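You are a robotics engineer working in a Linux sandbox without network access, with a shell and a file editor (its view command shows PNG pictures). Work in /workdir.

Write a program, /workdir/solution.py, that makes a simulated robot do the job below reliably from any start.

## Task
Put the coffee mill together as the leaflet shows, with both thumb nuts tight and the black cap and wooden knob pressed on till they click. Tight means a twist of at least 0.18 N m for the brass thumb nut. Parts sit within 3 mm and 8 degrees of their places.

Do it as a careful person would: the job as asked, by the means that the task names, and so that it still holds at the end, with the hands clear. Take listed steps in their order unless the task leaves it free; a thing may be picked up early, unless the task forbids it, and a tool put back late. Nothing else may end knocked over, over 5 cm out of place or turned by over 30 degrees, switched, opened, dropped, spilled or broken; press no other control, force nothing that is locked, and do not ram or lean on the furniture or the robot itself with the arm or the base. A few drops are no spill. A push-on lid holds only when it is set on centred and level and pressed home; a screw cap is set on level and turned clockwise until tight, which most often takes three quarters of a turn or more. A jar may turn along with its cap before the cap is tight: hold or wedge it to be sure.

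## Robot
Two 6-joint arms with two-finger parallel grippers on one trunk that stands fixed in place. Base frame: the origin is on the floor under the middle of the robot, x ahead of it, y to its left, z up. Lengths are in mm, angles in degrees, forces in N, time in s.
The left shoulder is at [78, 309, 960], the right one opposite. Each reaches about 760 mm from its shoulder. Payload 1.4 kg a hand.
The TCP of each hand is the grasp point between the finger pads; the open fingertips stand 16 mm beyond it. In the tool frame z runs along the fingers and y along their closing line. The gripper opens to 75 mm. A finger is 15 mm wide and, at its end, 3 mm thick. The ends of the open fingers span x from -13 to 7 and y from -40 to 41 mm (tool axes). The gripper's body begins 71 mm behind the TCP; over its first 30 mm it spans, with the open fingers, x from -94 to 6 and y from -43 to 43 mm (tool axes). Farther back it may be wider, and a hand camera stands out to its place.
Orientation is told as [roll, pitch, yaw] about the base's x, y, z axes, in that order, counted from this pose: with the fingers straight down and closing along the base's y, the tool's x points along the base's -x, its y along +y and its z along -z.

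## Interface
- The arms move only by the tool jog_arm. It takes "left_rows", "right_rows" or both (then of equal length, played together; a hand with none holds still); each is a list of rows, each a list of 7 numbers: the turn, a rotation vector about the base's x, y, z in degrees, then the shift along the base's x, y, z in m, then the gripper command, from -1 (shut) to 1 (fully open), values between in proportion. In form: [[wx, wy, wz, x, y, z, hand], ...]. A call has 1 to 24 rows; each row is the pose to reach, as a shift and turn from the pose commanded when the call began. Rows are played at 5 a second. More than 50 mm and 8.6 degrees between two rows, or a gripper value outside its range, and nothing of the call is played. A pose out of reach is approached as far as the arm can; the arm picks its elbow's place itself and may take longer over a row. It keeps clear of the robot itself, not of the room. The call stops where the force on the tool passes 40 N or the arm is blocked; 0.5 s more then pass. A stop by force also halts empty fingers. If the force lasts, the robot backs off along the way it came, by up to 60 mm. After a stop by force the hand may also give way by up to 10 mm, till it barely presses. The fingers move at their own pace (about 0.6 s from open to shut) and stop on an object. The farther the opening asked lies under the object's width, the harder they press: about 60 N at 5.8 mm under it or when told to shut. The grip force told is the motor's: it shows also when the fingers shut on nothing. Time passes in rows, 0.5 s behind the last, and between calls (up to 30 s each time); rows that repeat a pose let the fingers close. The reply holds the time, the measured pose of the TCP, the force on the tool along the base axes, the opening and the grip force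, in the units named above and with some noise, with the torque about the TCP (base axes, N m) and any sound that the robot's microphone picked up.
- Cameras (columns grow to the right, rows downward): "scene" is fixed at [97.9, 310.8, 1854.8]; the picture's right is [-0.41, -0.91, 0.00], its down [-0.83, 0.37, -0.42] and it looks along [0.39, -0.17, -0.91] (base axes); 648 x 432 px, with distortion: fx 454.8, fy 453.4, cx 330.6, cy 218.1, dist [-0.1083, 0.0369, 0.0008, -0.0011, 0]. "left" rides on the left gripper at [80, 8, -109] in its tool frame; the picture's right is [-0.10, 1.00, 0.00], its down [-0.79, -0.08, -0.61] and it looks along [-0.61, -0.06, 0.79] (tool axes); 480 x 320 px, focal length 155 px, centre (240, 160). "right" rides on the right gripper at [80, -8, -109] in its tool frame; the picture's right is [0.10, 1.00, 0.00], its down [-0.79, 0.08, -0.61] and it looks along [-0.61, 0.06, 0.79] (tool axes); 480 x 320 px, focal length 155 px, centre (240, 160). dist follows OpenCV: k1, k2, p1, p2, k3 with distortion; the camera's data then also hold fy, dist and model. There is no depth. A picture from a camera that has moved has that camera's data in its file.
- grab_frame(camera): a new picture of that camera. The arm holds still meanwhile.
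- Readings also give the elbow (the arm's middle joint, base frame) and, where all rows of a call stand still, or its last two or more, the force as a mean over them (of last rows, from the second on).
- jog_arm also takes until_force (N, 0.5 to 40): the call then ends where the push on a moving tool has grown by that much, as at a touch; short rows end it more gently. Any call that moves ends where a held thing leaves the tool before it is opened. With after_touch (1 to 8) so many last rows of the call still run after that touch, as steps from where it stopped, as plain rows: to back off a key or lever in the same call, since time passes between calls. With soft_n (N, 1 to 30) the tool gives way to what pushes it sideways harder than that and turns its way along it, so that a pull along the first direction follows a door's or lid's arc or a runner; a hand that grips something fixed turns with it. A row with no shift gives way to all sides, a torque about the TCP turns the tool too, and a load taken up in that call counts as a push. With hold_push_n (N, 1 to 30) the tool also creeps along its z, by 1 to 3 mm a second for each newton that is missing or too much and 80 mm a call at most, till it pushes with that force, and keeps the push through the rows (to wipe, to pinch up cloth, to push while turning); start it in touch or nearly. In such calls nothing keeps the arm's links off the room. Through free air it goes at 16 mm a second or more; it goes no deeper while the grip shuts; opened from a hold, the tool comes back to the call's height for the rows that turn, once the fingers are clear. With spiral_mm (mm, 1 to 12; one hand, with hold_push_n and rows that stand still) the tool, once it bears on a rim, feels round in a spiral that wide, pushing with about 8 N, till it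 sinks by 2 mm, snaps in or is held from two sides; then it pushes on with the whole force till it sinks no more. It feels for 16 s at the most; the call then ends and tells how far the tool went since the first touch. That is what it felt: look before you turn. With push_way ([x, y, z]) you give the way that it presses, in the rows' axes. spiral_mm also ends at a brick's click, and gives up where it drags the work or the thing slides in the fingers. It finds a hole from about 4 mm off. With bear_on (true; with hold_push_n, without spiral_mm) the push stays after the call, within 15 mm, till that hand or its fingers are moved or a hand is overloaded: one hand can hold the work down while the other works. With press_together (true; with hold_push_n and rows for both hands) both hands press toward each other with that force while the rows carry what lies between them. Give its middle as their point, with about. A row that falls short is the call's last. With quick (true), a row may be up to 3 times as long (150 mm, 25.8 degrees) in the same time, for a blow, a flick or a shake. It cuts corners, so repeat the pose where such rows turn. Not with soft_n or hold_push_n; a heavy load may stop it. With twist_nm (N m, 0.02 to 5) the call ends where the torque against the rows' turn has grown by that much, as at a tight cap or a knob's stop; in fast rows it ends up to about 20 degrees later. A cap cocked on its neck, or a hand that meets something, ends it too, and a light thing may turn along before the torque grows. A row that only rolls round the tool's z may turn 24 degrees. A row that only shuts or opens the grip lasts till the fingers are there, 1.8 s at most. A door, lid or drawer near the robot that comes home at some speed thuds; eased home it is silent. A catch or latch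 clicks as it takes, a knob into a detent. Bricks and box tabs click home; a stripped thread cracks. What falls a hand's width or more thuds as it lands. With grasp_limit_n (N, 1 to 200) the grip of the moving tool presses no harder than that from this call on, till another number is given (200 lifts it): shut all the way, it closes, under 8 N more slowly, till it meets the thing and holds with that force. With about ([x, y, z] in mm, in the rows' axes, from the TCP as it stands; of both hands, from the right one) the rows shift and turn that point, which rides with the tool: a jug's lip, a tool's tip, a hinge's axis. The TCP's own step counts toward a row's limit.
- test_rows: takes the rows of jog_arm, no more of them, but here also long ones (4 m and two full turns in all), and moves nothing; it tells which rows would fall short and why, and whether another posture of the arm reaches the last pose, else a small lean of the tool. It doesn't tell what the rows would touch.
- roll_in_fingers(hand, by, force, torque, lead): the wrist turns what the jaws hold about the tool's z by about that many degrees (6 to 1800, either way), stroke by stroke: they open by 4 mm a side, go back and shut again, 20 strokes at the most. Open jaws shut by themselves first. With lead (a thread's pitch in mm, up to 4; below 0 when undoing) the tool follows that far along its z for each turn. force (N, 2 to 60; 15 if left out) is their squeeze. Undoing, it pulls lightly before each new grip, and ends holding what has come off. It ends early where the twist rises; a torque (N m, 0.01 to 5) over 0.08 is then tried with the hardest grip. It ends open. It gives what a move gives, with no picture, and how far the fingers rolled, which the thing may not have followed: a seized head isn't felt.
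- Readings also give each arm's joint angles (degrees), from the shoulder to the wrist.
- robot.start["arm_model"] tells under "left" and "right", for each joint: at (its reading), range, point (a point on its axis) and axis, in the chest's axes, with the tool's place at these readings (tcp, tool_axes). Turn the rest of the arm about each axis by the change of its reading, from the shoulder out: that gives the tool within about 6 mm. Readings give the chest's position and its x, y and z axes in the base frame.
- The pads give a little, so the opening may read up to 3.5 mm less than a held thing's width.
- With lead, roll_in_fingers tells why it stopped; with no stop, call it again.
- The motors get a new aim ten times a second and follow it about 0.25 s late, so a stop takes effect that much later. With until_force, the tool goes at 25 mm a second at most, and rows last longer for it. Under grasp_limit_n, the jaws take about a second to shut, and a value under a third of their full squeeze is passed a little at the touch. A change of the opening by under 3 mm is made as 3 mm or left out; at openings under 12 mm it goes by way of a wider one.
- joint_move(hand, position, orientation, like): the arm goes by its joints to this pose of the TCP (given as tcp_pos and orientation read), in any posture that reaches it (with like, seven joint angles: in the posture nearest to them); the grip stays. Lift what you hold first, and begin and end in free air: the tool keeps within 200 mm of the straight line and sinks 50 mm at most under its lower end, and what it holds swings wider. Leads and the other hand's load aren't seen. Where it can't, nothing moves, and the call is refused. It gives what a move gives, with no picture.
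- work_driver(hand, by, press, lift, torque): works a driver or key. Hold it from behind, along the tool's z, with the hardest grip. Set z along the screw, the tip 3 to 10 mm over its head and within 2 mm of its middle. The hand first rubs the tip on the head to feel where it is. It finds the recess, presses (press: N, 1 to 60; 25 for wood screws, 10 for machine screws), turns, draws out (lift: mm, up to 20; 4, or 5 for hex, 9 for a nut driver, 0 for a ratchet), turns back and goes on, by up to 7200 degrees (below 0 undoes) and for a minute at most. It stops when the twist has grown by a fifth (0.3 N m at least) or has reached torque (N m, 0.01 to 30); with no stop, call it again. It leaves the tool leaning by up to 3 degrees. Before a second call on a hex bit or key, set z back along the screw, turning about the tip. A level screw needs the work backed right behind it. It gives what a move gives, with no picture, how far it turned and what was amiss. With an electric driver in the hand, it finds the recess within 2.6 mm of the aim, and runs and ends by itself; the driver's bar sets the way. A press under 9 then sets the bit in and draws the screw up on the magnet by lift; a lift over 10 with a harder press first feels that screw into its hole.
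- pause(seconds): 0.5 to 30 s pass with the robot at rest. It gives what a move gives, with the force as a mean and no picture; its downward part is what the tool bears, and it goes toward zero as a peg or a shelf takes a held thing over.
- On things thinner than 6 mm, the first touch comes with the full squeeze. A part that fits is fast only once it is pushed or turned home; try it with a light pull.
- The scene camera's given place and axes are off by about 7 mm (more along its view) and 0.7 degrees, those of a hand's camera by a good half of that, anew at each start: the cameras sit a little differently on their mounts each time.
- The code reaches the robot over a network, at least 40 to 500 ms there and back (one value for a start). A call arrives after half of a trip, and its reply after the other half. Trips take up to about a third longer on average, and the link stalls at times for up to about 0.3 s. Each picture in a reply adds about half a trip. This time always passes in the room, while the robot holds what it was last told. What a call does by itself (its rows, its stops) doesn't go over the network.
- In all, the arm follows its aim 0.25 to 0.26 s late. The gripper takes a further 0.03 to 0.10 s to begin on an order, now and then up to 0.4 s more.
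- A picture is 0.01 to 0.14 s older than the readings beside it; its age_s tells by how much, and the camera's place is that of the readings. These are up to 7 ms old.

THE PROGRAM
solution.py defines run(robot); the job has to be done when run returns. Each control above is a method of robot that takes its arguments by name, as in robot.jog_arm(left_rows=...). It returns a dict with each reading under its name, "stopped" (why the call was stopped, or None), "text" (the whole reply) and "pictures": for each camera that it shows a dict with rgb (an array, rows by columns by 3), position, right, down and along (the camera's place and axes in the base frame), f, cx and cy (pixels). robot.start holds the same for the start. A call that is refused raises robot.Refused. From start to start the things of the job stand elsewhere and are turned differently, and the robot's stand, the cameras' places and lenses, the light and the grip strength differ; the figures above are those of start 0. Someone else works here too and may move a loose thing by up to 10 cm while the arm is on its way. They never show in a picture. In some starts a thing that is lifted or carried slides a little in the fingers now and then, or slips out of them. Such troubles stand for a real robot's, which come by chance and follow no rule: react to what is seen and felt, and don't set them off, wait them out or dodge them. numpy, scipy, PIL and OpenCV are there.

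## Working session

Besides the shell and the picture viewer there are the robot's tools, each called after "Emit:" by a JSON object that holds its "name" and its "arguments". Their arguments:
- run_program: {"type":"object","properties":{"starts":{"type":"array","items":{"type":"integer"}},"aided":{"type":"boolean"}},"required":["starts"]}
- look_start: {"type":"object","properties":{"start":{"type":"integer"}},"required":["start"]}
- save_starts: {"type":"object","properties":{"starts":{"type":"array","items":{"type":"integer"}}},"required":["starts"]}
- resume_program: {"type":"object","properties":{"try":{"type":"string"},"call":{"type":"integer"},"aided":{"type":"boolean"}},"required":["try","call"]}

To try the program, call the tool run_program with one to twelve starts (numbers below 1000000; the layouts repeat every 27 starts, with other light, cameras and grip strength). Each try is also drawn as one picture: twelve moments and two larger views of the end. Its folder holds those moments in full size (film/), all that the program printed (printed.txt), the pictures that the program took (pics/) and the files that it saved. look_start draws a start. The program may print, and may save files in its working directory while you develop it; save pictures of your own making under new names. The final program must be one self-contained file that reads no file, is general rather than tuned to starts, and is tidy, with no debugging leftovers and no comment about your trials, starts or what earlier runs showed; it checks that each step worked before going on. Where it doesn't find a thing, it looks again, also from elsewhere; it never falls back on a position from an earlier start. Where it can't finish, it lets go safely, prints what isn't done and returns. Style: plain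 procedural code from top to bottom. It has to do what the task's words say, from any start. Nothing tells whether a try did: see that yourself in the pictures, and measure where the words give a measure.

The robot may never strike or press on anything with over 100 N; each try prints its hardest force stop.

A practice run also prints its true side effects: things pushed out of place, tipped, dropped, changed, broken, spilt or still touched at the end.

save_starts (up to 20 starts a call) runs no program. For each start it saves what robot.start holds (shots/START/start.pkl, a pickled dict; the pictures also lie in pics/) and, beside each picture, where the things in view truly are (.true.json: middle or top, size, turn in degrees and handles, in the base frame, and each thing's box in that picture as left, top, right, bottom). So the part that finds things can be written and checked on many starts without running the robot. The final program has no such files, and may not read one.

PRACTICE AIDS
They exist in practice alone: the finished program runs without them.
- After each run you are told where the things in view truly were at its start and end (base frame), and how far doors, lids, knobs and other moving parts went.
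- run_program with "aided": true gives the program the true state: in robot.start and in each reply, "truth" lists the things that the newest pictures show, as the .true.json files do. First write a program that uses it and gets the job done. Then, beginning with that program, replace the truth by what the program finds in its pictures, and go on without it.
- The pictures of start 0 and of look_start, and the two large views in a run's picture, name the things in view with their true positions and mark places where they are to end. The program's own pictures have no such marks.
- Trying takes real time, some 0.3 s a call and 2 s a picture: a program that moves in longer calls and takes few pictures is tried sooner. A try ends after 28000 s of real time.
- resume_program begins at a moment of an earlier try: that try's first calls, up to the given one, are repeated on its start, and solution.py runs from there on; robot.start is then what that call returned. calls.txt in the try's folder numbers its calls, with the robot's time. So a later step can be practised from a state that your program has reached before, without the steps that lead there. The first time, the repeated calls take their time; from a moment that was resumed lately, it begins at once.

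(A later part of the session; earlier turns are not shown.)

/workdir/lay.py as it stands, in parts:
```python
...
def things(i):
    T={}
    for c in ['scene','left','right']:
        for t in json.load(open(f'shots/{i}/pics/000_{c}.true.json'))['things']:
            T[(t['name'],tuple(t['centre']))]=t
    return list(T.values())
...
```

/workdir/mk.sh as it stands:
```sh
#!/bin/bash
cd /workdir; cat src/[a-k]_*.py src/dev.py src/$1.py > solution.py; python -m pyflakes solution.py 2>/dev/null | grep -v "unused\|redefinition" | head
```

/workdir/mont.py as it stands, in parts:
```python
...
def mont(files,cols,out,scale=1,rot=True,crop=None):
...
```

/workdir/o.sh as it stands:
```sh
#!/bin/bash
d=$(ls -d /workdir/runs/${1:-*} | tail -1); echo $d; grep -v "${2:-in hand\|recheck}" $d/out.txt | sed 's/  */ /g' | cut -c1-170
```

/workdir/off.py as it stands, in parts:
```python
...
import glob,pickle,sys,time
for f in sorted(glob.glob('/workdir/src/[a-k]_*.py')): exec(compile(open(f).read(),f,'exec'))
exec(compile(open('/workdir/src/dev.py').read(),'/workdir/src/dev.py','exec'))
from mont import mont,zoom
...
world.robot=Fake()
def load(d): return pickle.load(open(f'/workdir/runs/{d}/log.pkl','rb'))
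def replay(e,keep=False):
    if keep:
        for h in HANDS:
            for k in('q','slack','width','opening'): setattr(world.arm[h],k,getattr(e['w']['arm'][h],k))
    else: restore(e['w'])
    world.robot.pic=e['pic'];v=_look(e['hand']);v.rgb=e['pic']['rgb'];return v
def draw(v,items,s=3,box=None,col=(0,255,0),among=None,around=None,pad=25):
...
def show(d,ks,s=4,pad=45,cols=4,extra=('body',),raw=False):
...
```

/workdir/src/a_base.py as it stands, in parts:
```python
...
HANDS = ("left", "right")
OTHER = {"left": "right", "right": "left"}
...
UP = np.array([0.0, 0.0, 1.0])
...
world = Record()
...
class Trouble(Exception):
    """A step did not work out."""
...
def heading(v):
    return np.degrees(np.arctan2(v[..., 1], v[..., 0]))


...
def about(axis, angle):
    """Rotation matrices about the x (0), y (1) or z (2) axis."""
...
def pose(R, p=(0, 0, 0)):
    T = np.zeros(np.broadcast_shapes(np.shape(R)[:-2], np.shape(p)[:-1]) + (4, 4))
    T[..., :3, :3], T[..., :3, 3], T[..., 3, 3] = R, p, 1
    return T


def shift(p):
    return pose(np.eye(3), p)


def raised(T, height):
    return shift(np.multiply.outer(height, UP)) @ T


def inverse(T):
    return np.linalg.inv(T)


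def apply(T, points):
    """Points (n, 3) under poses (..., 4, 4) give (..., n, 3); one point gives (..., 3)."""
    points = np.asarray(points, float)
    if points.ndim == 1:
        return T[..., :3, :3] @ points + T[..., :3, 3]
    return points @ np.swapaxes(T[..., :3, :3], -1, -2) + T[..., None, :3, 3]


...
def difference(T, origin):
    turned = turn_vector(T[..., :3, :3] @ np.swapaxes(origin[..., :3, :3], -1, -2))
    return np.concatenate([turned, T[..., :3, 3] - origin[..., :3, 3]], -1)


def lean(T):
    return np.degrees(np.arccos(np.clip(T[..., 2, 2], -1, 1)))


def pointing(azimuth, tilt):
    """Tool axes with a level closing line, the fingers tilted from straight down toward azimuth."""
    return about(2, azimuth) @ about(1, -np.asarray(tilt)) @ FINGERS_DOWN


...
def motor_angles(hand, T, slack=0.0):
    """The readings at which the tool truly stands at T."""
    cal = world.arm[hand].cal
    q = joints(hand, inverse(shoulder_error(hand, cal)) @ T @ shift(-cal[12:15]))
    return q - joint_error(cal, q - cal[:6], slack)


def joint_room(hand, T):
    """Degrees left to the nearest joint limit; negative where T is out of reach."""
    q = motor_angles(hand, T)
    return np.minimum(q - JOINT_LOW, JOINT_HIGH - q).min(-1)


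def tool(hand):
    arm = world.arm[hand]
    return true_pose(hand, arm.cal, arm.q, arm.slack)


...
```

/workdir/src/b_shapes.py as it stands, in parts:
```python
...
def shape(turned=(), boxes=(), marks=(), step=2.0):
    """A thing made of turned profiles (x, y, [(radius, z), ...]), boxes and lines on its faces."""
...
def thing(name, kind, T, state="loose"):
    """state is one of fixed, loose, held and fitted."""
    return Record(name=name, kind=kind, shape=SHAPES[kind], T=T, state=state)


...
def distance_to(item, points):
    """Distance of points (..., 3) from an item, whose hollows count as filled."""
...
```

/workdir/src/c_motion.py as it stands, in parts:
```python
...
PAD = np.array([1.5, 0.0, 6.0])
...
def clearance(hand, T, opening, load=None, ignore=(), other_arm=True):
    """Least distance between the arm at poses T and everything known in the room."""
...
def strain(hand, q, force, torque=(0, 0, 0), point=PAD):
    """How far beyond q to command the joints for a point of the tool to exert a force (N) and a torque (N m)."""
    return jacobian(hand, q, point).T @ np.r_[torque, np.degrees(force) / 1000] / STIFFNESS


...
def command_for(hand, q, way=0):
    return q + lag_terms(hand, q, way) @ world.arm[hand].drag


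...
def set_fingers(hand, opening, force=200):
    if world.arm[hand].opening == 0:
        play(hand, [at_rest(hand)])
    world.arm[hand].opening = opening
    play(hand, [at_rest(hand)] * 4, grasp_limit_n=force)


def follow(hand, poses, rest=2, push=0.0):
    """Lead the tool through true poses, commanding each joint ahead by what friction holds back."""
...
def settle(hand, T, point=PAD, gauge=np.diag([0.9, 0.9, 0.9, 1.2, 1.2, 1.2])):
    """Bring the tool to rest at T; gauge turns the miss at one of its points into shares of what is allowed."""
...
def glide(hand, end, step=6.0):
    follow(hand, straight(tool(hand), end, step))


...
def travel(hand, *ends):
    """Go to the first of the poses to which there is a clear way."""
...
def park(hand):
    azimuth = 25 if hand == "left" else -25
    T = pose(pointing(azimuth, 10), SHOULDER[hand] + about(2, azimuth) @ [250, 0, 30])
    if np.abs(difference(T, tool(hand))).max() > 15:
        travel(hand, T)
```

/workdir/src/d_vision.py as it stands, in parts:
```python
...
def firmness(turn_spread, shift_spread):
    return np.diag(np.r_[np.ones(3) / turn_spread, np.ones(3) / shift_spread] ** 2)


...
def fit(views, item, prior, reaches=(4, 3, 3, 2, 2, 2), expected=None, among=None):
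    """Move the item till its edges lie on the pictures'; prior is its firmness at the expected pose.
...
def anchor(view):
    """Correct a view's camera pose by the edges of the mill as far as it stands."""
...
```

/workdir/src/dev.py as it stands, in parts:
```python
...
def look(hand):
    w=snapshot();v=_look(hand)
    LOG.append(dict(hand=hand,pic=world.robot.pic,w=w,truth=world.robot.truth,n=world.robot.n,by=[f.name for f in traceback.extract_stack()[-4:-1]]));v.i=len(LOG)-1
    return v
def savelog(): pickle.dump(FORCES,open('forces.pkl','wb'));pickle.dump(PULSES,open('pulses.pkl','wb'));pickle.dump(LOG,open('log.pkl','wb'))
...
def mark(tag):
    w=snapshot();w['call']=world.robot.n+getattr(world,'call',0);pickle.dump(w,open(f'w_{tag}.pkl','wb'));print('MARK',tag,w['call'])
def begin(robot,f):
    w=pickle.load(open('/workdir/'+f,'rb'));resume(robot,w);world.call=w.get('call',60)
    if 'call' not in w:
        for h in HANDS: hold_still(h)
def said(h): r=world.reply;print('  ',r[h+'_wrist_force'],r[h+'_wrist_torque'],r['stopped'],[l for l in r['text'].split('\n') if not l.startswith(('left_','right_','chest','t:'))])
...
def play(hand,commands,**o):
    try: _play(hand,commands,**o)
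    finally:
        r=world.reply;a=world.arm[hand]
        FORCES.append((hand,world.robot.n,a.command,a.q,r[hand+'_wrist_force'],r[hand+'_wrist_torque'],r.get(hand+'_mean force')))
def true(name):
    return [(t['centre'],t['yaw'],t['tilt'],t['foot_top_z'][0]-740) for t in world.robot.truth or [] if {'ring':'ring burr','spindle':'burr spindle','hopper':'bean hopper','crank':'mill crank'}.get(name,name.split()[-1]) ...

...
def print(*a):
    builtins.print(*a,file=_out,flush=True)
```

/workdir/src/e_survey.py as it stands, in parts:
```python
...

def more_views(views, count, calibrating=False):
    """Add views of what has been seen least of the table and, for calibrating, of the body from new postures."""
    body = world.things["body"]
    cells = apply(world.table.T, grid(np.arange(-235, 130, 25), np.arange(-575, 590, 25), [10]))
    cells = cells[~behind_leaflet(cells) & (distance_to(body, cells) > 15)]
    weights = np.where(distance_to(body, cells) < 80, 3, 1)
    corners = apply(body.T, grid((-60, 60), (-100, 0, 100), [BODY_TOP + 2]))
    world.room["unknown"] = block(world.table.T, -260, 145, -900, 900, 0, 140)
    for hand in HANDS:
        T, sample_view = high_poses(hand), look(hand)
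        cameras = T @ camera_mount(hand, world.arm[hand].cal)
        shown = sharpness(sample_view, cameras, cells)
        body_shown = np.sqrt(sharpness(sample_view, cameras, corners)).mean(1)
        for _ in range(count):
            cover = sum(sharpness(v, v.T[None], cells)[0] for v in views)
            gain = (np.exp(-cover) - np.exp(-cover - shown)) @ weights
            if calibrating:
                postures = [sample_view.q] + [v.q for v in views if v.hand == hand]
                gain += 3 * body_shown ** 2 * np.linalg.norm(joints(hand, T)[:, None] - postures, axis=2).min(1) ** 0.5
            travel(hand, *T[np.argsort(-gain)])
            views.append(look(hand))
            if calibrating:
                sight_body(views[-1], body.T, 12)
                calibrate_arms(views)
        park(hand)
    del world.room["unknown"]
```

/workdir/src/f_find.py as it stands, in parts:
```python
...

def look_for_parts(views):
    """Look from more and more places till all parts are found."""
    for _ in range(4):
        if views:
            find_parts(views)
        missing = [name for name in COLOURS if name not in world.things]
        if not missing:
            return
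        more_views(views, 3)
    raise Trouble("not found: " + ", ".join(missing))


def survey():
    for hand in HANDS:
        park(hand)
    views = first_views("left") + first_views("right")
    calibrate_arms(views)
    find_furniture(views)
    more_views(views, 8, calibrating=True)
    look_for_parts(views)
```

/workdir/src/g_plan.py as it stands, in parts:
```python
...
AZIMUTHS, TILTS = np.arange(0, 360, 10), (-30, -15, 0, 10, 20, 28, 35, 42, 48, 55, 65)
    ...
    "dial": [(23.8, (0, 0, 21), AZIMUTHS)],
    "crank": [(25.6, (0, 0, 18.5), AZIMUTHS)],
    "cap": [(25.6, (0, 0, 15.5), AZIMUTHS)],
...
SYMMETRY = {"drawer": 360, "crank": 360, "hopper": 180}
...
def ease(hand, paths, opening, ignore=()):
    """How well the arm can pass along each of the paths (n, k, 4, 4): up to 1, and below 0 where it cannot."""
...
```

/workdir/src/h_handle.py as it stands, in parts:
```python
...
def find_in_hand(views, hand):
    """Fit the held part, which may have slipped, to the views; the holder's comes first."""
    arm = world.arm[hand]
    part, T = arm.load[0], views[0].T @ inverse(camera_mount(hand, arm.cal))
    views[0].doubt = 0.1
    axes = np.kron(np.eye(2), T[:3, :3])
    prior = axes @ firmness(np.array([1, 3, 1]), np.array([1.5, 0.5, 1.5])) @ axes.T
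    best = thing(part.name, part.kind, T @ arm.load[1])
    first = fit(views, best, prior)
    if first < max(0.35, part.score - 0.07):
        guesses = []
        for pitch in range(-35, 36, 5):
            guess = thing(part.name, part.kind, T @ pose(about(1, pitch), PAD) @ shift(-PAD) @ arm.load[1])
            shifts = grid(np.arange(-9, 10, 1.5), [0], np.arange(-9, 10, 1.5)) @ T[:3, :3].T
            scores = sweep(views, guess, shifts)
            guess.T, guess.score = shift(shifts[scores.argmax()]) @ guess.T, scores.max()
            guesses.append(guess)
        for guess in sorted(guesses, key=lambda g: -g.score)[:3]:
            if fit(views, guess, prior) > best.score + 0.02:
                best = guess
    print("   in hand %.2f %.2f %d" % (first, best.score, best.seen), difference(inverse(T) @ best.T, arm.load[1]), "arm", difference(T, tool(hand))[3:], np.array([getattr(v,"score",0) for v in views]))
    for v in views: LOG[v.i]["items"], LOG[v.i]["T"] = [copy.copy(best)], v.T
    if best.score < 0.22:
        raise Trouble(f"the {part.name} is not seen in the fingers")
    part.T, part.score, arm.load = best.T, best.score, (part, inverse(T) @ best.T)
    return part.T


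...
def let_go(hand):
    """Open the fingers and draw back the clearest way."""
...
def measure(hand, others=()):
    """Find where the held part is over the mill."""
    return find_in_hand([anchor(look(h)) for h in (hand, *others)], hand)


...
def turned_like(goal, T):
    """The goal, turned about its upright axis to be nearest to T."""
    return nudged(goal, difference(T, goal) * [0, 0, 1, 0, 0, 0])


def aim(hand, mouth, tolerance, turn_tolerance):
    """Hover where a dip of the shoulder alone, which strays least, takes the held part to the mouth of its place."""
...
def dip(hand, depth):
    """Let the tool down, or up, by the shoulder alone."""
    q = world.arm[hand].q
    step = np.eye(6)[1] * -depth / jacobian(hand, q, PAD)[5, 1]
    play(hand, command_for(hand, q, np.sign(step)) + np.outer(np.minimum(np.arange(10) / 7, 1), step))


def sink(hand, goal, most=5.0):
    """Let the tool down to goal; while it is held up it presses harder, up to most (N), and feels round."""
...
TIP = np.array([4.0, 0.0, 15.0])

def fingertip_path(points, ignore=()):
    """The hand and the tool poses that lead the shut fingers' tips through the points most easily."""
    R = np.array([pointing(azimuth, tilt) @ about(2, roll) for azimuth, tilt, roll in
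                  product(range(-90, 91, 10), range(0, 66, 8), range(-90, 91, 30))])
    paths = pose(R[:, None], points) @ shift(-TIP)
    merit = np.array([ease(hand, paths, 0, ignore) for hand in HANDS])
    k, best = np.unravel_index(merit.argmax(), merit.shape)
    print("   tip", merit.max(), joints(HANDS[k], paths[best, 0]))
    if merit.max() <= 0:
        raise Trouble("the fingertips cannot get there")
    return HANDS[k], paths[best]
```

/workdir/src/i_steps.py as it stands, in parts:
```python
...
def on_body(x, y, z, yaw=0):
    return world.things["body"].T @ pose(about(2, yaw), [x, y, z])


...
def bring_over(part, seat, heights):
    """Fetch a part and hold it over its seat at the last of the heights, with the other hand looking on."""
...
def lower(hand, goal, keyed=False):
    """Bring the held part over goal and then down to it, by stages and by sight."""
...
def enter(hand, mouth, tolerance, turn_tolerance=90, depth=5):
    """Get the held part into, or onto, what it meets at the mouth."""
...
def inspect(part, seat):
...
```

View /workdir/v/a.png

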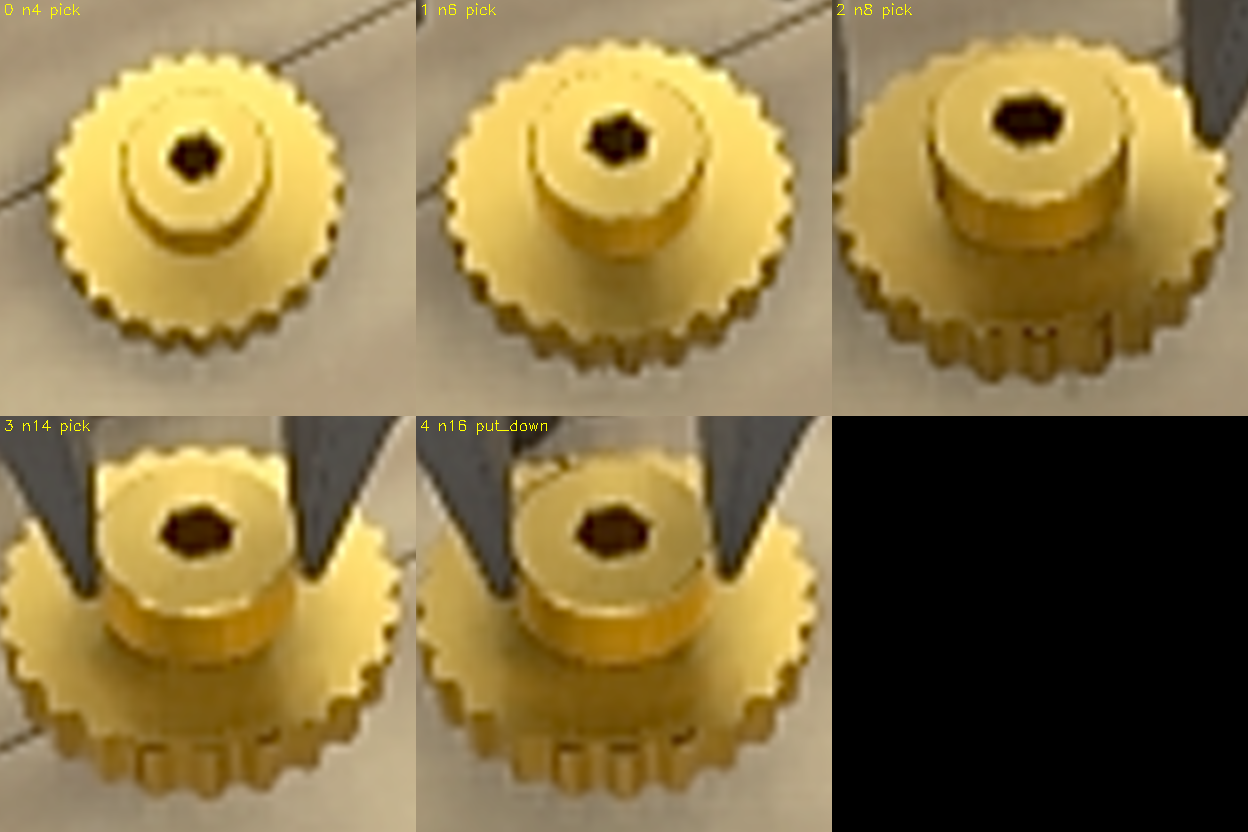

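```bash
cd /workdir && python - <<'E'
import re
def sub(f,a,b,n=1):
    s=open(f).read();assert a in s,(f,a);open(f,'w').write(s.replace(a,b,n))
# focus for more views
sub('src/e_survey.py','''def more_views(views, count, calibrating=False):
    """Add views of what has been seen least of the table and, for calibrating, of the body from new postures."""''',
'''def more_views(views, count, focus, calibrating=False):
    """Add views of what has been seen least, chiefly around focus; for calibrating, of the body from new postures."""''')
sub('src/e_survey.py','''    weights = np.where(distance_to(body, cells) < 80, 3, 1)
''','''    weights = np.where(distance_to(focus, cells) < 90, 3 if focus is body else 30, 1)
''')
sub('src/f_find.py','''def look_for_parts(views):''','''def look_for_parts(views, focus):''')
sub('src/f_find.py','''        more_views(views, 3)''','''        more_views(views, 3, focus)''')
sub('src/f_find.py','''    more_views(views, 8, calibrating=True)
    look_for_parts(views)''','''    more_views(views, 8, world.things["body"], calibrating=True)
    look_for_parts(views, world.table)''')
sub('src/h_handle.py','''def fingertip_path(points, ignore=()):
    """The hand and the tool poses that lead the shut fingers' tips through the points most easily."""
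    R = np.array([pointing(azimuth, tilt) @ about(2, roll) for azimuth, tilt, roll in
                  product(range(-90, 91, 10), range(0, 66, 8), range(-90, 91, 30))])
    paths = pose(R[:, None], points) @ shift(-TIP)
    merit = np.array([ease(hand, paths, 0, ignore) for hand in HANDS])''','''TOE = np.array([-1.0, 0.0, 15.0])


def fingertip_path(points, ignore=(), tip=TIP, tilts=range(0, 66, 8), rolls=range(-90, 91, 30)):
    """The hand and the tool poses that lead the shut fingers' tips through the points most easily."""
    R = np.array([pointing(azimuth, tilt) @ about(2, roll)
                  for azimuth, tilt, roll in product(range(-90, 91, 10), tilts, rolls)])
    paths = pose(R[:, None], points) @ shift(-tip)
    merit = np.array([ease(hand, paths, 0, ignore) for hand in HANDS])''')
sub('src/dev.py',"pic=world.robot.pic,","pic={k:v for k,v in world.robot.pic.items() if k!='rgb'},")
sub('off.py',"def load(d): return pickle.load(open(f'/workdir/runs/{d}/log.pkl','rb'))",'''def load(d):
    d=sorted(glob.glob(f'/workdir/runs/{d}'))[-1];L=pickle.load(open(d+'/log.pkl','rb'))
    fs=sorted([f for f in glob.glob(d+'/pics/*.png')],key=lambda f:int(f.split('/')[-1].split('_')[0]))[-len(L):]
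    for e,f in zip(L,fs): e['file']=f;assert e['hand'] in f.split('/')[-1],(f,e['hand'])
    return L''')
sub('off.py',"    world.robot.pic=e['pic'];","    if 'rgb' not in e['pic']: e['pic']['rgb']=cv2.imread(e['file'])[:,:,::-1].copy()\n    world.robot.pic=e['pic'];")
E
cat >> src/i_steps.py <<'E'


def press(part, seat, opening):
    """Press a part toward its seat with the fingertips, harder and harder."""
    top = part.shape.edges[:, 2].max()
    rest = part.T[2, 3] - seat[2, 3]
    points = apply(seat, np.outer([top + rest / 2, top + rest + 5, top + rest + 35], UP))
    hand, path = fingertip_path(points, [t.name for t in world.things.values() if t.state == "fitted"],
                                TOE, range(5, 46, 5), [0])
    park(OTHER[hand])
    arm = world.arm[hand]
    arm.opening = 50
    travel(hand, path[2])
    view = anchor(look(hand))
    path = view.expected @ inverse(view.T) @ path
    glide(hand, raised(path[1], 3), 5)
    settle(hand, path[1], TOE)
    set_fingers(hand, opening)
    q = motor_angles(hand, path[0])
    for force in range(0, 31, 5):
        play(hand, [command_for(hand, q) + strain(hand, q, -f * UP, point=TOE) for f in np.clip(force + np.arange(-4, 4), 0, force)])
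        print("   press", force, difference(tool(hand) @ shift(TOE), path[0] @ shift(TOE))); said(hand)
        look(hand); print(true(part.name))
    play(hand, np.linspace(arm.command, command_for(hand, q), 6))
    glide(hand, path[1], 3)
    set_fingers(hand, 50)
    glide(hand, path[2])


def find_again(name):
    look_for_parts([], world.things.pop(name))
    print(" FOUND", name, world.things[name].T[:3, 3], true(name))
E
cat > src/ex4.py <<'E'
def run(robot):
    begin(robot,'runs/033_start0/w_bush.pkl')
    try:
        part=world.things['bush'];seat=on_body(0,0,103)
        press(part,seat,17);inspect(part,seat);mark('bush')
        find_again('lid')
        for k in range(2):
          try:
            part=world.things['lid']
            h,seat=bring_over(part,on_body(0,0,119),[0,30,60,95]);break
          except Trouble as t: print(t);find_again('lid')
        lower(h,raised(seat,81));T=enter(h,raised(seat,73),0.8);sink(h,turned_like(seat,T)@inverse(T)@tool(h));let_go(h);inspect(part,seat);mark('lid')
        part=world.things['dial']
        h,seat=bring_over(part,on_body(0,0,142),[0,30,72])
        lower(h,raised(seat,58));T=enter(h,raised(seat,50),0.5);mark('dial0');sink(h,turned_like(seat,T)@inverse(T)@tool(h),3)
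        print(difference(measure(h,[OTHER[h]]),seat),true('dial'),true('spindle'));mark('dial1')
    finally:
        savelog()
E
./mk.sh ex4
```

```text
(no output)
```

Emit:
{"name": "resume_program", "arguments": {"try": "033_start0", "call": 428, "aided": true}}

```text
start 0: the program ran to its end; ended at 982 s after 161 calls; force stops 0; side effects: mill wheel is still touched; picture: runs/034_start0/film.png
truly, at the start (base frame, mm): grounds drawer middle [523.0, -332.0, 761.0], turned -16.0 degrees; ring burr middle [524.0, 345.0, 749.0], turned 86.0 degrees; burr spindle middle [683.0, 69.0, 806.0], turned -53.0 degrees; bean hopper middle [420.0, -49.0, 763.0], turned -48.0 degrees; brass bush middle [432.0, 346.0, 749.0], turned 161.0 degrees; hopper lid middle [545.0, 497.0, 752.0], turned 77.0 degrees; grind dial middle [452.0, 112.0, 749.0], turned 45.0 degrees; mill crank middle [567.0, -209.0, 755.0], turned -157.0 degrees; brass thumb nut middle [659.0, -200.0, 749.0], turned 104.0 degrees; brass thumb nut middle [539.0, -133.0, 749.0], turned 80.0 degrees; black spindle cap middle [477.0, 217.0, 750.0], turned -174.0 degrees; wooden crank knob middle [426.0, -208.0, 754.0], turned 67.0 degrees; leaflet middle [679.0, 456.0, 888.0], turned -93.0 degrees
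truly, at the end (base frame, mm): grounds drawer middle [565.0, 102.0, 771.0], turned -92.0 degrees; burr spindle middle [582.0, 102.0, 866.0], turned -49.0 degrees; bean hopper middle [582.0, 101.0, 841.0], turned -92.0 degrees; hopper lid middle [581.0, 102.0, 870.0], turned 34.0 degrees; grind dial middle [582.0, 101.0, 928.0], turned 50.0 degrees; mill crank middle [567.0, -209.0, 755.0], turned -157.0 degrees; brass thumb nut middle [659.0, -200.0, 749.0], turned 104.0 degrees; brass thumb nut middle [539.0, -133.0, 749.0], turned 80.0 degrees; black spindle cap middle [477.0, 217.0, 750.0], turned -174.0 degrees; wooden crank knob middle [426.0, -208.0, 754.0], turned 67.0 degrees; leaflet middle [679.0, 456.0, 888.0], turned -93.0 degrees
```

```bash
cd /workdir && ./o.sh
```

```text
/workdir/runs/034_start0
 tip 0.9958482854691985 [-20.1 44.78 67.99 37.23 0.05 0.08]
 press 0 [-0.01 0.33 0.01 0.1 0.69 8.52]
 [4.0, -1.0, 4.9] [0.1, 0.09, 0.03] None ["left joints allow a turn about the tool's z of: [110.0, -120.0]"]
[([582.0, 102.0, 861.0], 129.0, 3, 111.0)]
 press 5 [ 0.06 0.66 0.03 -2.07 1.26 4.71]
 [1.9, -0.1, 6.5] [0.02, 0.02, 0.0] None ["left joints allow a turn about the tool's z of: [110.0, -120.0]"]
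[([581.0, 102.0, 860.0], 129.0, 3, 111.0)]
 press 10 [ 0.02 0.81 0.03 -2.87 1.25 2.69]
 [2.8, -1.6, 12.2] [0.1, 0.07, 0.05] None ["left joints allow a turn about the tool's z of: [110.0, -120.0]"]
[([581.0, 102.0, 860.0], 129.0, 3, 110.0)]
 press 15 [ 0.22 1.48 -0.04 -5.81 1.88 -0.8 ]
 [0.3, -0.6, 13.6] [0.0, 0.03, 0.04] None ["left joints allow a turn about the tool's z of: [110.0, -120.0]"]
[([581.0, 102.0, 859.0], 130.0, 4, 108.0)]
 press 20 [ 0.23 1.86 -0.08 -7.27 2.16 -3.45]
 [1.5, -0.6, 17.2] [0.06, -0.02, -0.02] None ["left joints allow a turn about the tool's z of: [110.0, -120.0]"]
[([581.0, 102.0, 859.0], 130.0, 4, 108.0)]
 press 25 [ 0.34 2.26 -0.1 -8.5 2.44 -6.38]
 [2.1, -1.5, 24.9] [0.04, -0.02, 0.04] None ["left joints allow a turn about the tool's z of: [110.0, -120.0]"]
[([581.0, 102.0, 858.0], 130.0, 4, 108.0)]
 press 30 [ 0.67 3.38 -0.1 -11.23 2.93 -16.96]
 [4.7, -1.7, 25.8] [0.11, -0.04, -0.03] None ["left joints allow a turn about the tool's z of: [120.0, -120.0]"]
[([580.0, 102.0, 854.0], 131.0, 5, 104.0)]
 INSPECT bush 0.63 40 [-1.95 -3.98 -0.03 -0.49 0.21 1.91] [([580.0, 102.0, 854.0], 131.0, 5, 104.0)]
MARK bush 454
 FOUND lid [527.52 506.98 740.08] [([545.0, 497.0, 752.0], 77.0, 0, 0.0)]
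 plan lid left True 0.95 0.99 0.9841592403019759 [24.16 45.39 96.13 3.51 -1.36 -1.96] [-19.99 41.24 73.65 30.12 -0.5 -0.71]
 settled [-0.64 0.09 -0.13 -0.64 -0.06 1.77]
 width 28.8 60.2
 weight 0.26231410750708406
 watch [ 59.59 -21.86 15.41 247.45 -30.16 27.41]
 lower 70 [ 0.69 2.31 -0. -3.97 -4.31 16.02] 0.49
 lower 73 [ 0.36 0.06 0. 0.76 1.95 13.15] 0.66
 lower 76 [-0.24 -0.19 -0. 1.21 0.81 1.99] 0.72
 aim 78 [ 0.01 -0.43 0. -1.23 -0.83 -3.47] [-0.04 -0.26 0. -1.51 -1.05 -0.77]
 aim 83 [ 0.44 -0.8 0. -0.23 0.51 -2.05] [ 0.12 -0.34 0. -0.27 0.63 -0.45]
 sink 85 0.0 [-0.36 -0.37 -0.06 1.14 0.41 2.64]
 sink 86 1.0 [ 0.5 1.42 0.17 -3.98 3.35 -5.81]
 enter 88 [ 0.36 1.04 0.38 -3.54 4.27 -10.34] [([577.0, 106.0, 933.0], 34.0, 1, 180.0)]
 sink 89 0.0 [-0.12 -0.26 -0.03 1. -0.88 62.21]
 sink 90 1.0 [ 0.09 1.05 -0.2 -4.51 0.86 51.67]
 sink 91 0 [ 0.09 -0.02 -0.01 -0.05 0.14 46.08]
 sink 92 0 [-0.08 -0.21 0.02 0.95 0.09 43.33]
 sink 93 0 [-0.04 -0.18 -0.03 0.7 0.04 42.24]
 sink 94 1 [-0.18 0.18 -0.18 -0.83 -0.34 38.11]
 sink 95 0 [-0.19 -0.11 -0.11 0.38 -0.48 37.85]
 sink 96 1 [ 0.17 0.61 -0.06 -3.4 1.31 29.75]
 sink 97 0 [-0.16 -0.28 -0.07 0.64 -0.45 29.03]
 sink 98 1 [ 0.07 0.79 -0.14 -3.94 0.94 20.59]
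 sink 99 0 [-0.2 -0.29 -0.1 0.26 -0.39 18.25]
 sink 100 0 [-0.14 -0.11 -0.07 -0.04 -0.03 16.5 ]
 sink 101 0 [-0.15 -0.14 -0.07 -0.56 0.15 11.71]
 sink 102 0 [-0.1 -0.05 -0.1 -0.35 0. 9.52]
 sink 103 0 [-0.18 -0.23 -0.1 0.16 -0.34 8.08]
 sink 104 1 [ 0.12 0.45 -0.02 -1.36 0.8 0.84]
 INSPECT lid 0.58 248 [-0.03 0.71 -0.16 -0.93 0.09 -0.5 ] [([580.0, 102.0, 870.0], 34.0, 0, 118.0)]
MARK lid 537
 plan dial left True 0.91 0.99 0.9902297454278364 [-14.14 20.37 143.44 -18.75 1.85 2.63] [-19.99 40.4 70.24 34.37 -0.5 -0.71]
 settled [-0.51 0.21 -0.16 -0.68 0.19 1.07]
 width 22.7 60.1
 weight 1.7450693493399825
 watch [ 40.77 -23.82 12.14 209.87 -29.57 31.18]
 lower 135 [-0.82 -0.2 -0. 4.09 1.47 16.94] 1.75
 lower 138 [-0.6 -0.4 -0. 2.01 0.19 12.54] 1.40
 lower 141 [-0.23 0.49 0. 0.41 0.58 -0.36] 1.48
 aim 143 [ 0.02 -1.13 0. -0.36 -0.57 -1.14] [-0.01 -0.41 0. -0.7 -1.14 -0.25]
 aim 146 [ 0.56 -1.59 0.01 -0.2 0.15 -0.95] [ 0.18 -0.56 0. -0.37 0.28 -0.21]
 sink 148 0.0 [-0.13 -0.04 0.32 1.05 1.49 5.1 ]
 sink 149 0 [-0.06 0.28 0.27 0.1 1.69 -2.56]
 enter 151 [ 0.54 -0.41 1.06 -0.23 1.58 -7.25] [([579.0, 103.0, 934.0], 50.0, 1, 184.0)]
MARK dial0 579
 sink 152 0.0 [-0.06 -0.43 -0.19 0.48 -0.01 41.98]
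 sink 153 1.0 [ 0.21 0.2 -0.12 -0.63 0.21 36.15]
 sink 154 0 [ 0.05 -0.34 -0.11 0.35 0.07 36.64]
 sink 155 1 [ 0.01 -0.26 -0.09 0.33 0.01 34.76]
 sink 156 0 [ 0.03 -0.29 -0.11 0.34 0.08 34.81]
 sink 157 1 [-0.1 -0.6 -0.1 1.82 -0.62 34.57]
 sink 158 2 [-0.14 -0.69 -0.07 2.37 -0.48 34.28]
 sink 159 3 [-0.23 -0.69 -0.17 2.36 -1.13 34.26]
[-0.28 -1.39 1.23 0.71 0.06 36.64] [([582.0, 101.0, 928.0], 50.0, 2, 178.0)] [([582.0, 102.0, 866.0], -49.0, 1, 60.0)]
MARK dial1 589
```

```bash
cd /workdir && cat > src/ex4.py <<'E'
def run(robot):
    begin(robot,'runs/034_start0/w_dial1.pkl')
    try:
        part=world.things['dial'];h='left';seat=on_body(0,0,142)
        T=measure(h,[OTHER[h]]);seat=turned_like(seat,T)
        base=raised(seat,35)@inverse(T)@tool(h);axis=shift(apply(base@world.arm[h].load[1],[0,0,0]))
        for a in np.arange(0,40,5):
            follow(h,axis@pose(about(2,a+np.arange(1,6)))@inverse(axis)@base,rest=0,push=3)
            T=measure(h,[OTHER[h]])
            print(a,difference(T,seat),true('dial'),true('spindle'))
            if T[2,3]<seat[2,3]+33: break
        mark('dial2')
        lower(h,raised(seat,5));T=measure(h,[OTHER[h]]);sink(h,turned_like(raised(seat,-2),T)@inverse(T)@tool(h));let_go(h);inspect(part,seat);mark('dial')
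        part=world.things['crank']
        h,seat=bring_over(part,on_body(0,0,159,-90),[0,25,55])
        lower(h,raised(seat,41),True);T=enter(h,raised(seat,33),0.5,10);mark('crank0');aim(h,raised(seat,19),.4,10);dip(h,8)
        print(difference(measure(h,[OTHER[h]]),seat),true('crank'),true('spindle'));mark('crank1')
    finally:
        savelog()
E
./mk.sh ex4
```

```text
(no output)
```

Emit:
{"name": "resume_program", "arguments": {"try": "034_start0", "call": 589, "aided": true}}

```text
start 0: the program crashed; ended at 1039 s after 40 calls; force stops 0; side effects: mill crank is still touched; picture: runs/035_start0/film.png
truly, at the start (base frame, mm): grounds drawer middle [523.0, -332.0, 761.0], turned -16.0 degrees; ring burr middle [524.0, 345.0, 749.0], turned 86.0 degrees; burr spindle middle [683.0, 69.0, 806.0], turned -53.0 degrees; bean hopper middle [420.0, -49.0, 763.0], turned -48.0 degrees; brass bush middle [432.0, 346.0, 749.0], turned 161.0 degrees; hopper lid middle [545.0, 497.0, 752.0], turned 77.0 degrees; grind dial middle [452.0, 112.0, 749.0], turned 45.0 degrees; mill crank middle [567.0, -209.0, 755.0], turned -157.0 degrees; brass thumb nut middle [659.0, -200.0, 749.0], turned 104.0 degrees; brass thumb nut middle [539.0, -133.0, 749.0], turned 80.0 degrees; black spindle cap middle [477.0, 217.0, 750.0], turned -174.0 degrees; wooden crank knob middle [426.0, -208.0, 754.0], turned 67.0 degrees; leaflet middle [679.0, 456.0, 888.0], turned -93.0 degrees
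truly, at the end (base frame, mm): grounds drawer middle [565.0, 102.0, 771.0], turned -92.0 degrees; burr spindle middle [582.0, 102.0, 866.0], turned -53.0 degrees; bean hopper middle [582.0, 102.0, 841.0], turned -92.0 degrees; hopper lid middle [581.0, 102.0, 870.0], turned 35.0 degrees; grind dial middle [582.0, 102.0, 891.0], turned 65.0 degrees; mill crank middle [375.0, -35.0, 786.0], turned -89.0 degrees; brass thumb nut middle [659.0, -200.0, 749.0], turned 104.0 degrees; brass thumb nut middle [539.0, -133.0, 749.0], turned 80.0 degrees; black spindle cap middle [477.0, 217.0, 750.0], turned -174.0 degrees; wooden crank knob middle [426.0, -208.0, 754.0], turned 67.0 degrees; leaflet middle [679.0, 456.0, 888.0], turned -93.0 degrees
Traceback (most recent call last):
  File "solution.py", line 1728, in run
    h,seat=bring_over(part,on_body(0,0,159,-90),[0,25,55])
           ~~~~~~~~~~^^^^^^^^^^^^^^^^^^^^^^^^^^^^^^^^^^^^^
  File "solution.py", line 1539, in bring_over
    hand, goal = fetch(part, raised(seat, np.array(heights)))
                 ~~~~~^^^^^^^^^^^^^^^^^^^^^^^^^^^^^^^^^^^^^^^
  File "solution.py", line 1387, in fetch
    put_down(move.hand, move.goal)
    ~~~~~~~~^^^^^^^^^^^^^^^^^^^^^^
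  File "solution.py", line 1372, in put_down
    glide(hand, raised(spot, 12) @ inverse(arm.load[1]))
    ~~~~~^^^^^^^^^^^^^^^^^^^^^^^^^^^^^^^^^^^^^^^^^^^^^^^
  File "solution.py", line 557, in glide
    follow(hand, straight(tool(hand), end, step))
    ~~~~~~^^^^^^^^^^^^^^^^^^^^^^^^^^^^^^^^^^^^^^^
  File "solution.py", line 517, in follow
    play(hand, commands + commands[-1:] * rest)
    ~~~~^^^^^^^^^^^^^^^^^^^^^^^^^^^^^^^^^^^^^^^
  File "solution.py", line 1703, in play
    try: _play(hand,commands,**o)
         ~~~~~^^^^^^^^^^^^^^^^^^^
  File "solution.py", line 467, in play
    raise Trouble(f"the {hand} arm was stopped: {reason}")
<run_path>.Trouble: the right arm was stopped: row 4 (row 4: joint 4 at its end (1 is at the shoulder); short by 6.0 mm and 2.0 degrees)
```

```bash
cd /workdir && ./o.sh
```

```text
/workdir/runs/035_start0
0 [-0.24 -0.03 4.6 -0.08 -0.48 36.76] [([583.0, 101.0, 928.0], 54.0, 0, 179.0)] [([582.0, 101.0, 866.0], -48.0, 1, 60.0)]
5 [-0.09 0.29 9.57 -0.2 -0.45 36.63] [([583.0, 101.0, 928.0], 59.0, 0, 179.0)] [([582.0, 101.0, 866.0], -48.0, 1, 60.0)]
10 [ 0.35 1.25 14.3 -1.84 -0.4 26.31] [([580.0, 102.0, 917.0], 64.0, 1, 168.0)] [([581.0, 102.0, 866.0], -51.0, 1, 60.0)]
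MARK dial2 600
 lower 13 [ 0.19 1.34 0. -1.86 -0.36 21.27] 1.48
 lower 16 [-0.34 0.39 -0. -0.24 -0.34 -0.62] 1.52
 sink 19 0.0 [-0.28 -0.03 0.08 0.32 0.18 0.58]
 INSPECT dial 0.57 202 [ 0.1 0.32 -0.06 -0.02 -0.12 -0.43] [([582.0, 102.0, 891.0], 65.0, 0, 142.0)]
MARK dial 613
 plan crank right False 0.26 0.98 0.9946096567553199 [ 14.64 62.78 60.11 32.49 -13.76 -27.45] [ 44.31 40.93 102.73 8.88 5.74 10.86]
 settled [-0.16 0.21 0. -0.3 0.22 -0.1 ]
 width 22.0 59.9
 weight 1.2725625868541806
 KEY 39 right hand out of reach, approached as far as the arm can row 4 (row 4: joint 4 at its end (1 is at the shoulder); short by 6.0 mm and 2.0 degrees)
```

```bash
cd /workdir && tail -9 runs/035_start0/out.txt | sed 's/  */ /g' | cut -c1-150; cat > t1.py <<'E'
from off import *
L=load('035_start0');n=len(L)
show(L,range(n-5,n),s=4,pad=50,cols=3);a=cv2.imread('v/a.png')
show(L,[n-1],s=8,pad=25,cols=1,raw=True);a[400:,800:]=cv2.imread('v/a.png');cv2.imwrite('v/a.png',a)
for e in L[-3:]: builtins.print([t for t in e['truth'] if 'mill crank' in t['name']])
E
python t1.py
```

```text
 recheck 0.67 112 [ 0.01 0.01 -0.01 -0.6 1.7 1.01] [-0. 0. -0.]
 recheck 0.64 189 [ 0. -0.04 -0.03 -0.77 -2.24 0.53] [-0.02 -0.04 -0.01]
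 recheck 0.59 229 [-0. -0.07 0.09 -0.07 0.16 0.16] [-0.01 -0.03 -0.01]
 settled [-0.16 0.21 0. -0.3 0.22 -0.1 ]
 width 22.0 59.9
 weight 1.2725625868541806
 in hand 0.08 0.34 207 [ 0.96 -35.5 -0.16 -3.75 0.22 -6.18] arm [ 0.02 0.34 -0.61] [0]
 in hand 0.31 0.45 202 [ 0.07 -9.73 0.88 4.84 -0.09 -7.02] arm [-0.21 0.19 0.07] [0]
 KEY 39 right hand out of reach, approached as far as the arm can row 4 (row 4: joint 4 at its end (1 is at the shoulder); short by 6.0 mm and 2.0 deg
[{'name': 'mill crank', 'centre': [567.0, -209.0, 755.0], 'size': [116.0, 26.0, 30.0], 'yaw': -157.0, 'tilt': 0, 'foot_top_z': [740.0, 770.0]}]
[{'name': 'mill crank', 'centre': [564.0, -200.0, 792.0], 'size': [116.0, 26.0, 30.0], 'yaw': -168.0, 'tilt': 1, 'foot_top_z': [777.0, 808.0]}]
[{'name': 'mill crank', 'centre': [386.0, -23.0, 791.0], 'size': [116.0, 26.0, 30.0], 'yaw': -90.0, 'tilt': 35, 'foot_top_z': [746.0, 837.0]}]
```

View /workdir/v/a.png

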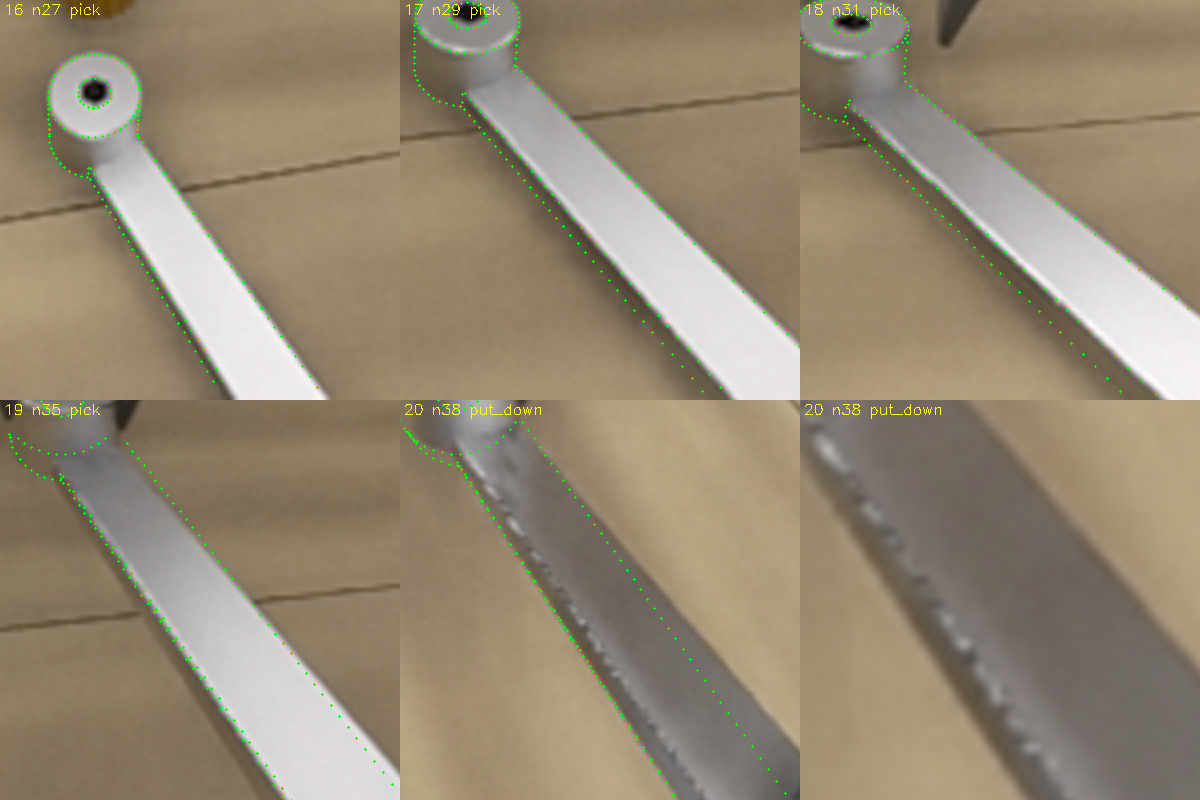

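```bash
cd /workdir && cat > t1.py <<'E'
from off import *
P=builtins.print
L=load('035_start0');n=len(L)
v=replay(L[19]);arm=world.arm['right'];G=inverse(arm.load[1]);P('closing line',heading(G[:3,1]),'fingers',heading(G[:3,2]),lean(G))
part=arm.load[0];T=part.T
for yaw in range(-16,1,4):
    it=thing('crank','crank',T@pose(about(2,yaw)));fit([v],it,firmness(3,1.5));P(yaw,'%.2f'%it.score,difference(it.T,T))
P([t for t in L[18]['truth'] if 'mill crank' in t['name']][0]['yaw'],heading(L[18]['items'][0].T[:3,0]))
e=L[18];v=replay(e);it=e['items'][0]
ims=[draw(replay(L[k]),x,10,around=apply(it.T,[0,0,12]),pad=20) for x in ([],) for k in (16,17,18)]
mont(ims,3,'v/a.png')
E
python t1.py
```

```text
closing line -129.99507373867164 fingers 139.6105343013003 152.15685722093346
-16 0.20 [ -2.17  -1.87 -15.5    0.55  -1.13   1.03]
-12 0.56 [  0.11  -1.23 -10.5    0.8    0.21   0.84]
-8 0.18 [ 4.82  0.3  -7.65  0.52  1.02  0.64]
-4 0.12 [ 0.22  0.26 -4.36  0.45  0.96  0.76]
0 0.11 [ 0.1  -0.01  0.01  0.47  0.44  0.77]
-157.0 -155.76004035165312
```

View /workdir/v/a.png

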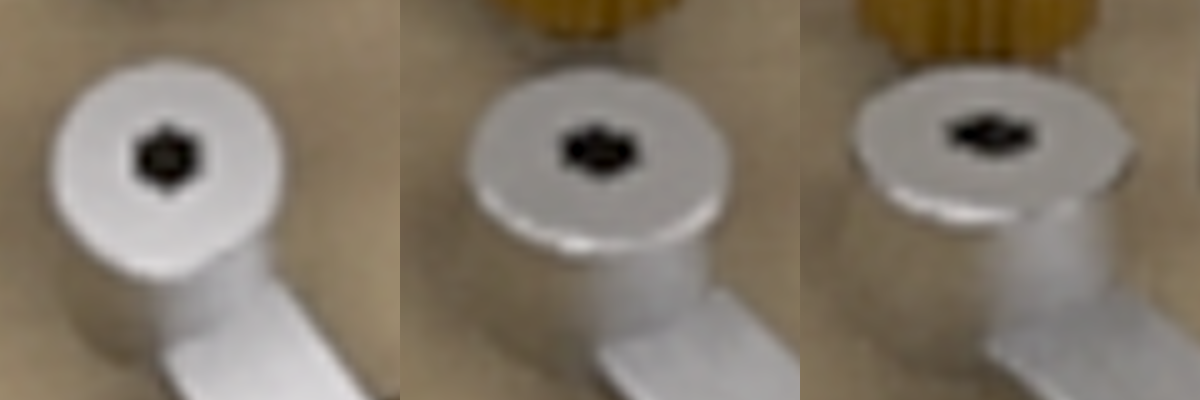

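```bash
cd /workdir && cat > sub.py <<'E'
def sub(f,a,b,n=1):
    f='/workdir/src/'+f+'.py' if '.' not in f else f
    s=open(f).read();assert a in s,(f,a);open(f,'w').write(s.replace(a,b,n))
def cut(f,a,b,new):
    f='/workdir/src/'+f+'.py';s=open(f).read();i=s.index(a);j=s.index(b,i) if b else len(s);open(f,'w').write(s[:i]+new+s[j:])
E
python - <<'E'
from sub import *
sub('g_plan','"crank": [(25.6, (0, 0, 18.5), AZIMUTHS)]','"crank": [(23.0, (0, 0, 18.5), AZIMUTHS[3::6])]')
sub('h_handle','''        for pitch in range(-35, 36, 5):
            guess = thing(part.name, part.kind, T @ pose(about(1, pitch), PAD) @ shift(-PAD) @ arm.load[1])
''','''        for pitch, spin in product(range(-35, 36, 5), (-4, 0, 4) if part.kind in SYMMETRY else [0]):
            held = pose(about(1, pitch), PAD) @ shift(-PAD) @ arm.load[1] @ pose(about(2, spin))
            guess = thing(part.name, part.kind, T @ held)
''')
cut('i_steps','def press(','def find_again','''def press(part, seat, opening):
    """Press a part toward its seat with the fingertips, harder and harder."""
    top = part.shape.edges[:, 2].max()
    rest = part.T[2, 3] - seat[2, 3]
    points = apply(seat, np.outer([top + rest / 2, top + rest + 6, top + rest + 35], UP))
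    hand, path = fingertip_path(points, [t.name for t in world.things.values() if t.state == "fitted"],
                                TOE, range(5, 46, 5), [0])
    park(OTHER[hand])
    arm = world.arm[hand]
    arm.opening = 50
    travel(hand, path[2])
    view = anchor(look(hand))
    path = view.expected @ inverse(view.T) @ path
    glide(hand, raised(path[1], 2), 5)
    settle(hand, path[1], TOE)
    set_fingers(hand, opening)
    dip(hand, 7)
    q = motor_angles(hand, path[0])
    for force in range(5, 31, 5):
        play(hand, [command_for(hand, q) + strain(hand, q, -f * UP, point=TOE) for f in np.minimum(force + np.arange(-4, 4), force)])
        print("   press", force, difference(tool(hand) @ shift(TOE), path[0] @ shift(TOE)))
        look(hand); print(true(part.name),true('crank'))
    play(hand, np.linspace(arm.command, command_for(hand, q), 6))
    glide(hand, path[1], 3)
    set_fingers(hand, 50)
    glide(hand, path[2])


def find_flats(hand, mouth):
    """Turn the held part to and fro on top of the spindle's hexagon till it drops on."""
    arm = world.arm[hand]
    for push in (3, 3, 4, 5):
        T = aim(hand, mouth, 0.4, 90)
        axis = shift(apply(tool(hand) @ arm.load[1] @ inverse(T), mouth[:3, 3]))
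        resting = turned_like(raised(mouth, -1), T) @ inverse(T) @ tool(hand)
        poses = axis @ pose(about(2, np.arange(-60, 61, 1.5))) @ inverse(axis) @ resting
        room = np.minimum(joint_room(hand, poses), clearance(hand, poses, arm.width, ignore=["spindle"]))
        first = max(range(41), key=lambda k: min(room[k:k + 41].min(), 12) + room[k:k + 41].mean() / 100)
        order = np.r_[40:first:-1, first:first + 41]
        print("  flats", first, room[first:first + 41].min())
        dip(hand, T[2, 3] - mouth[2, 3] + 1)
        for piece in np.array_split(order, len(order) // 5):
            follow(hand, poses[piece], rest=0, push=push)
            print("    ", piece[-1], difference(tool(hand) @ arm.load[1], poses[piece[-1]] @ arm.load[1]))
            if tool(hand)[2, 3] < resting[2, 3] - 3:
                break
        back = poses[np.linspace(piece[-1], 40, abs(piece[-1] - 40) // 2 + 2).round().astype(int)]
        follow(hand, raised(back, tool(hand)[2, 3] - resting[2, 3]), push=1.5)
        if measure(hand, [OTHER[hand]])[2, 3] < mouth[2, 3] - 2:
            return
    raise Trouble(f"the {arm.load[0].name} does not go onto the hexagon")


''')
E
cat > src/ex4.py <<'E'
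def bo(name,*a):
    for k in range(2):
        try: return bring_over(world.things[name],*a)
        except Trouble as t:
            if 'no longer' not in str(t): raise
            print(t);find_again(name)
def run(robot):
    begin(robot,'runs/035_start0/w_dial.pkl')
    try:
        h,seat=bo('crank',on_body(0,0,160,-90),[0,25,55]);part=world.things['crank']
        lower(h,raised(seat,40),True);T=enter(h,raised(seat,32),0.5,10);mark('crank0');find_flats(h,raised(seat,18.5))
        lower(h,raised(seat,2),True);T=measure(h,[OTHER[h]]);sink(h,raised(seat,-1)@inverse(T)@tool(h));let_go(h);inspect(part,seat);mark('crank')
        h,seat=bo('cap',on_body(0,0,177),[0,20,40]);part=world.things['cap']
        lower(h,raised(seat,23));T=aim(h,raised(seat,15),.4,90);G=turned_like(seat,T)@inverse(T)@tool(h);dip(h,T[2,3]-seat[2,3]-12);sink(h,G)
        print(difference(measure(h,[OTHER[h]]),seat),true('cap'));mark('cap0');let_go(h);inspect(part,seat);press(part,seat,0);inspect(part,seat);mark('cap')
        seat=world.things['crank'].T@shift([95,0,5]);seat=shift(seat[:3,3])
        h,seat=bo('knob',seat,[5,25,45]);part=world.things['knob']
        lower(h,raised(seat,33));T=aim(h,raised(seat,25),.4,90);G=turned_like(seat,T)@inverse(T)@tool(h);dip(h,T[2,3]-seat[2,3]-22);sink(h,G)
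        print(difference(measure(h,[OTHER[h]]),seat),true('knob'));mark('knob0');let_go(h);inspect(part,seat);press(part,seat,0);inspect(part,seat);mark('knob')
    finally:
        savelog()
E
./mk.sh ex4
```

```text
(no output)
```

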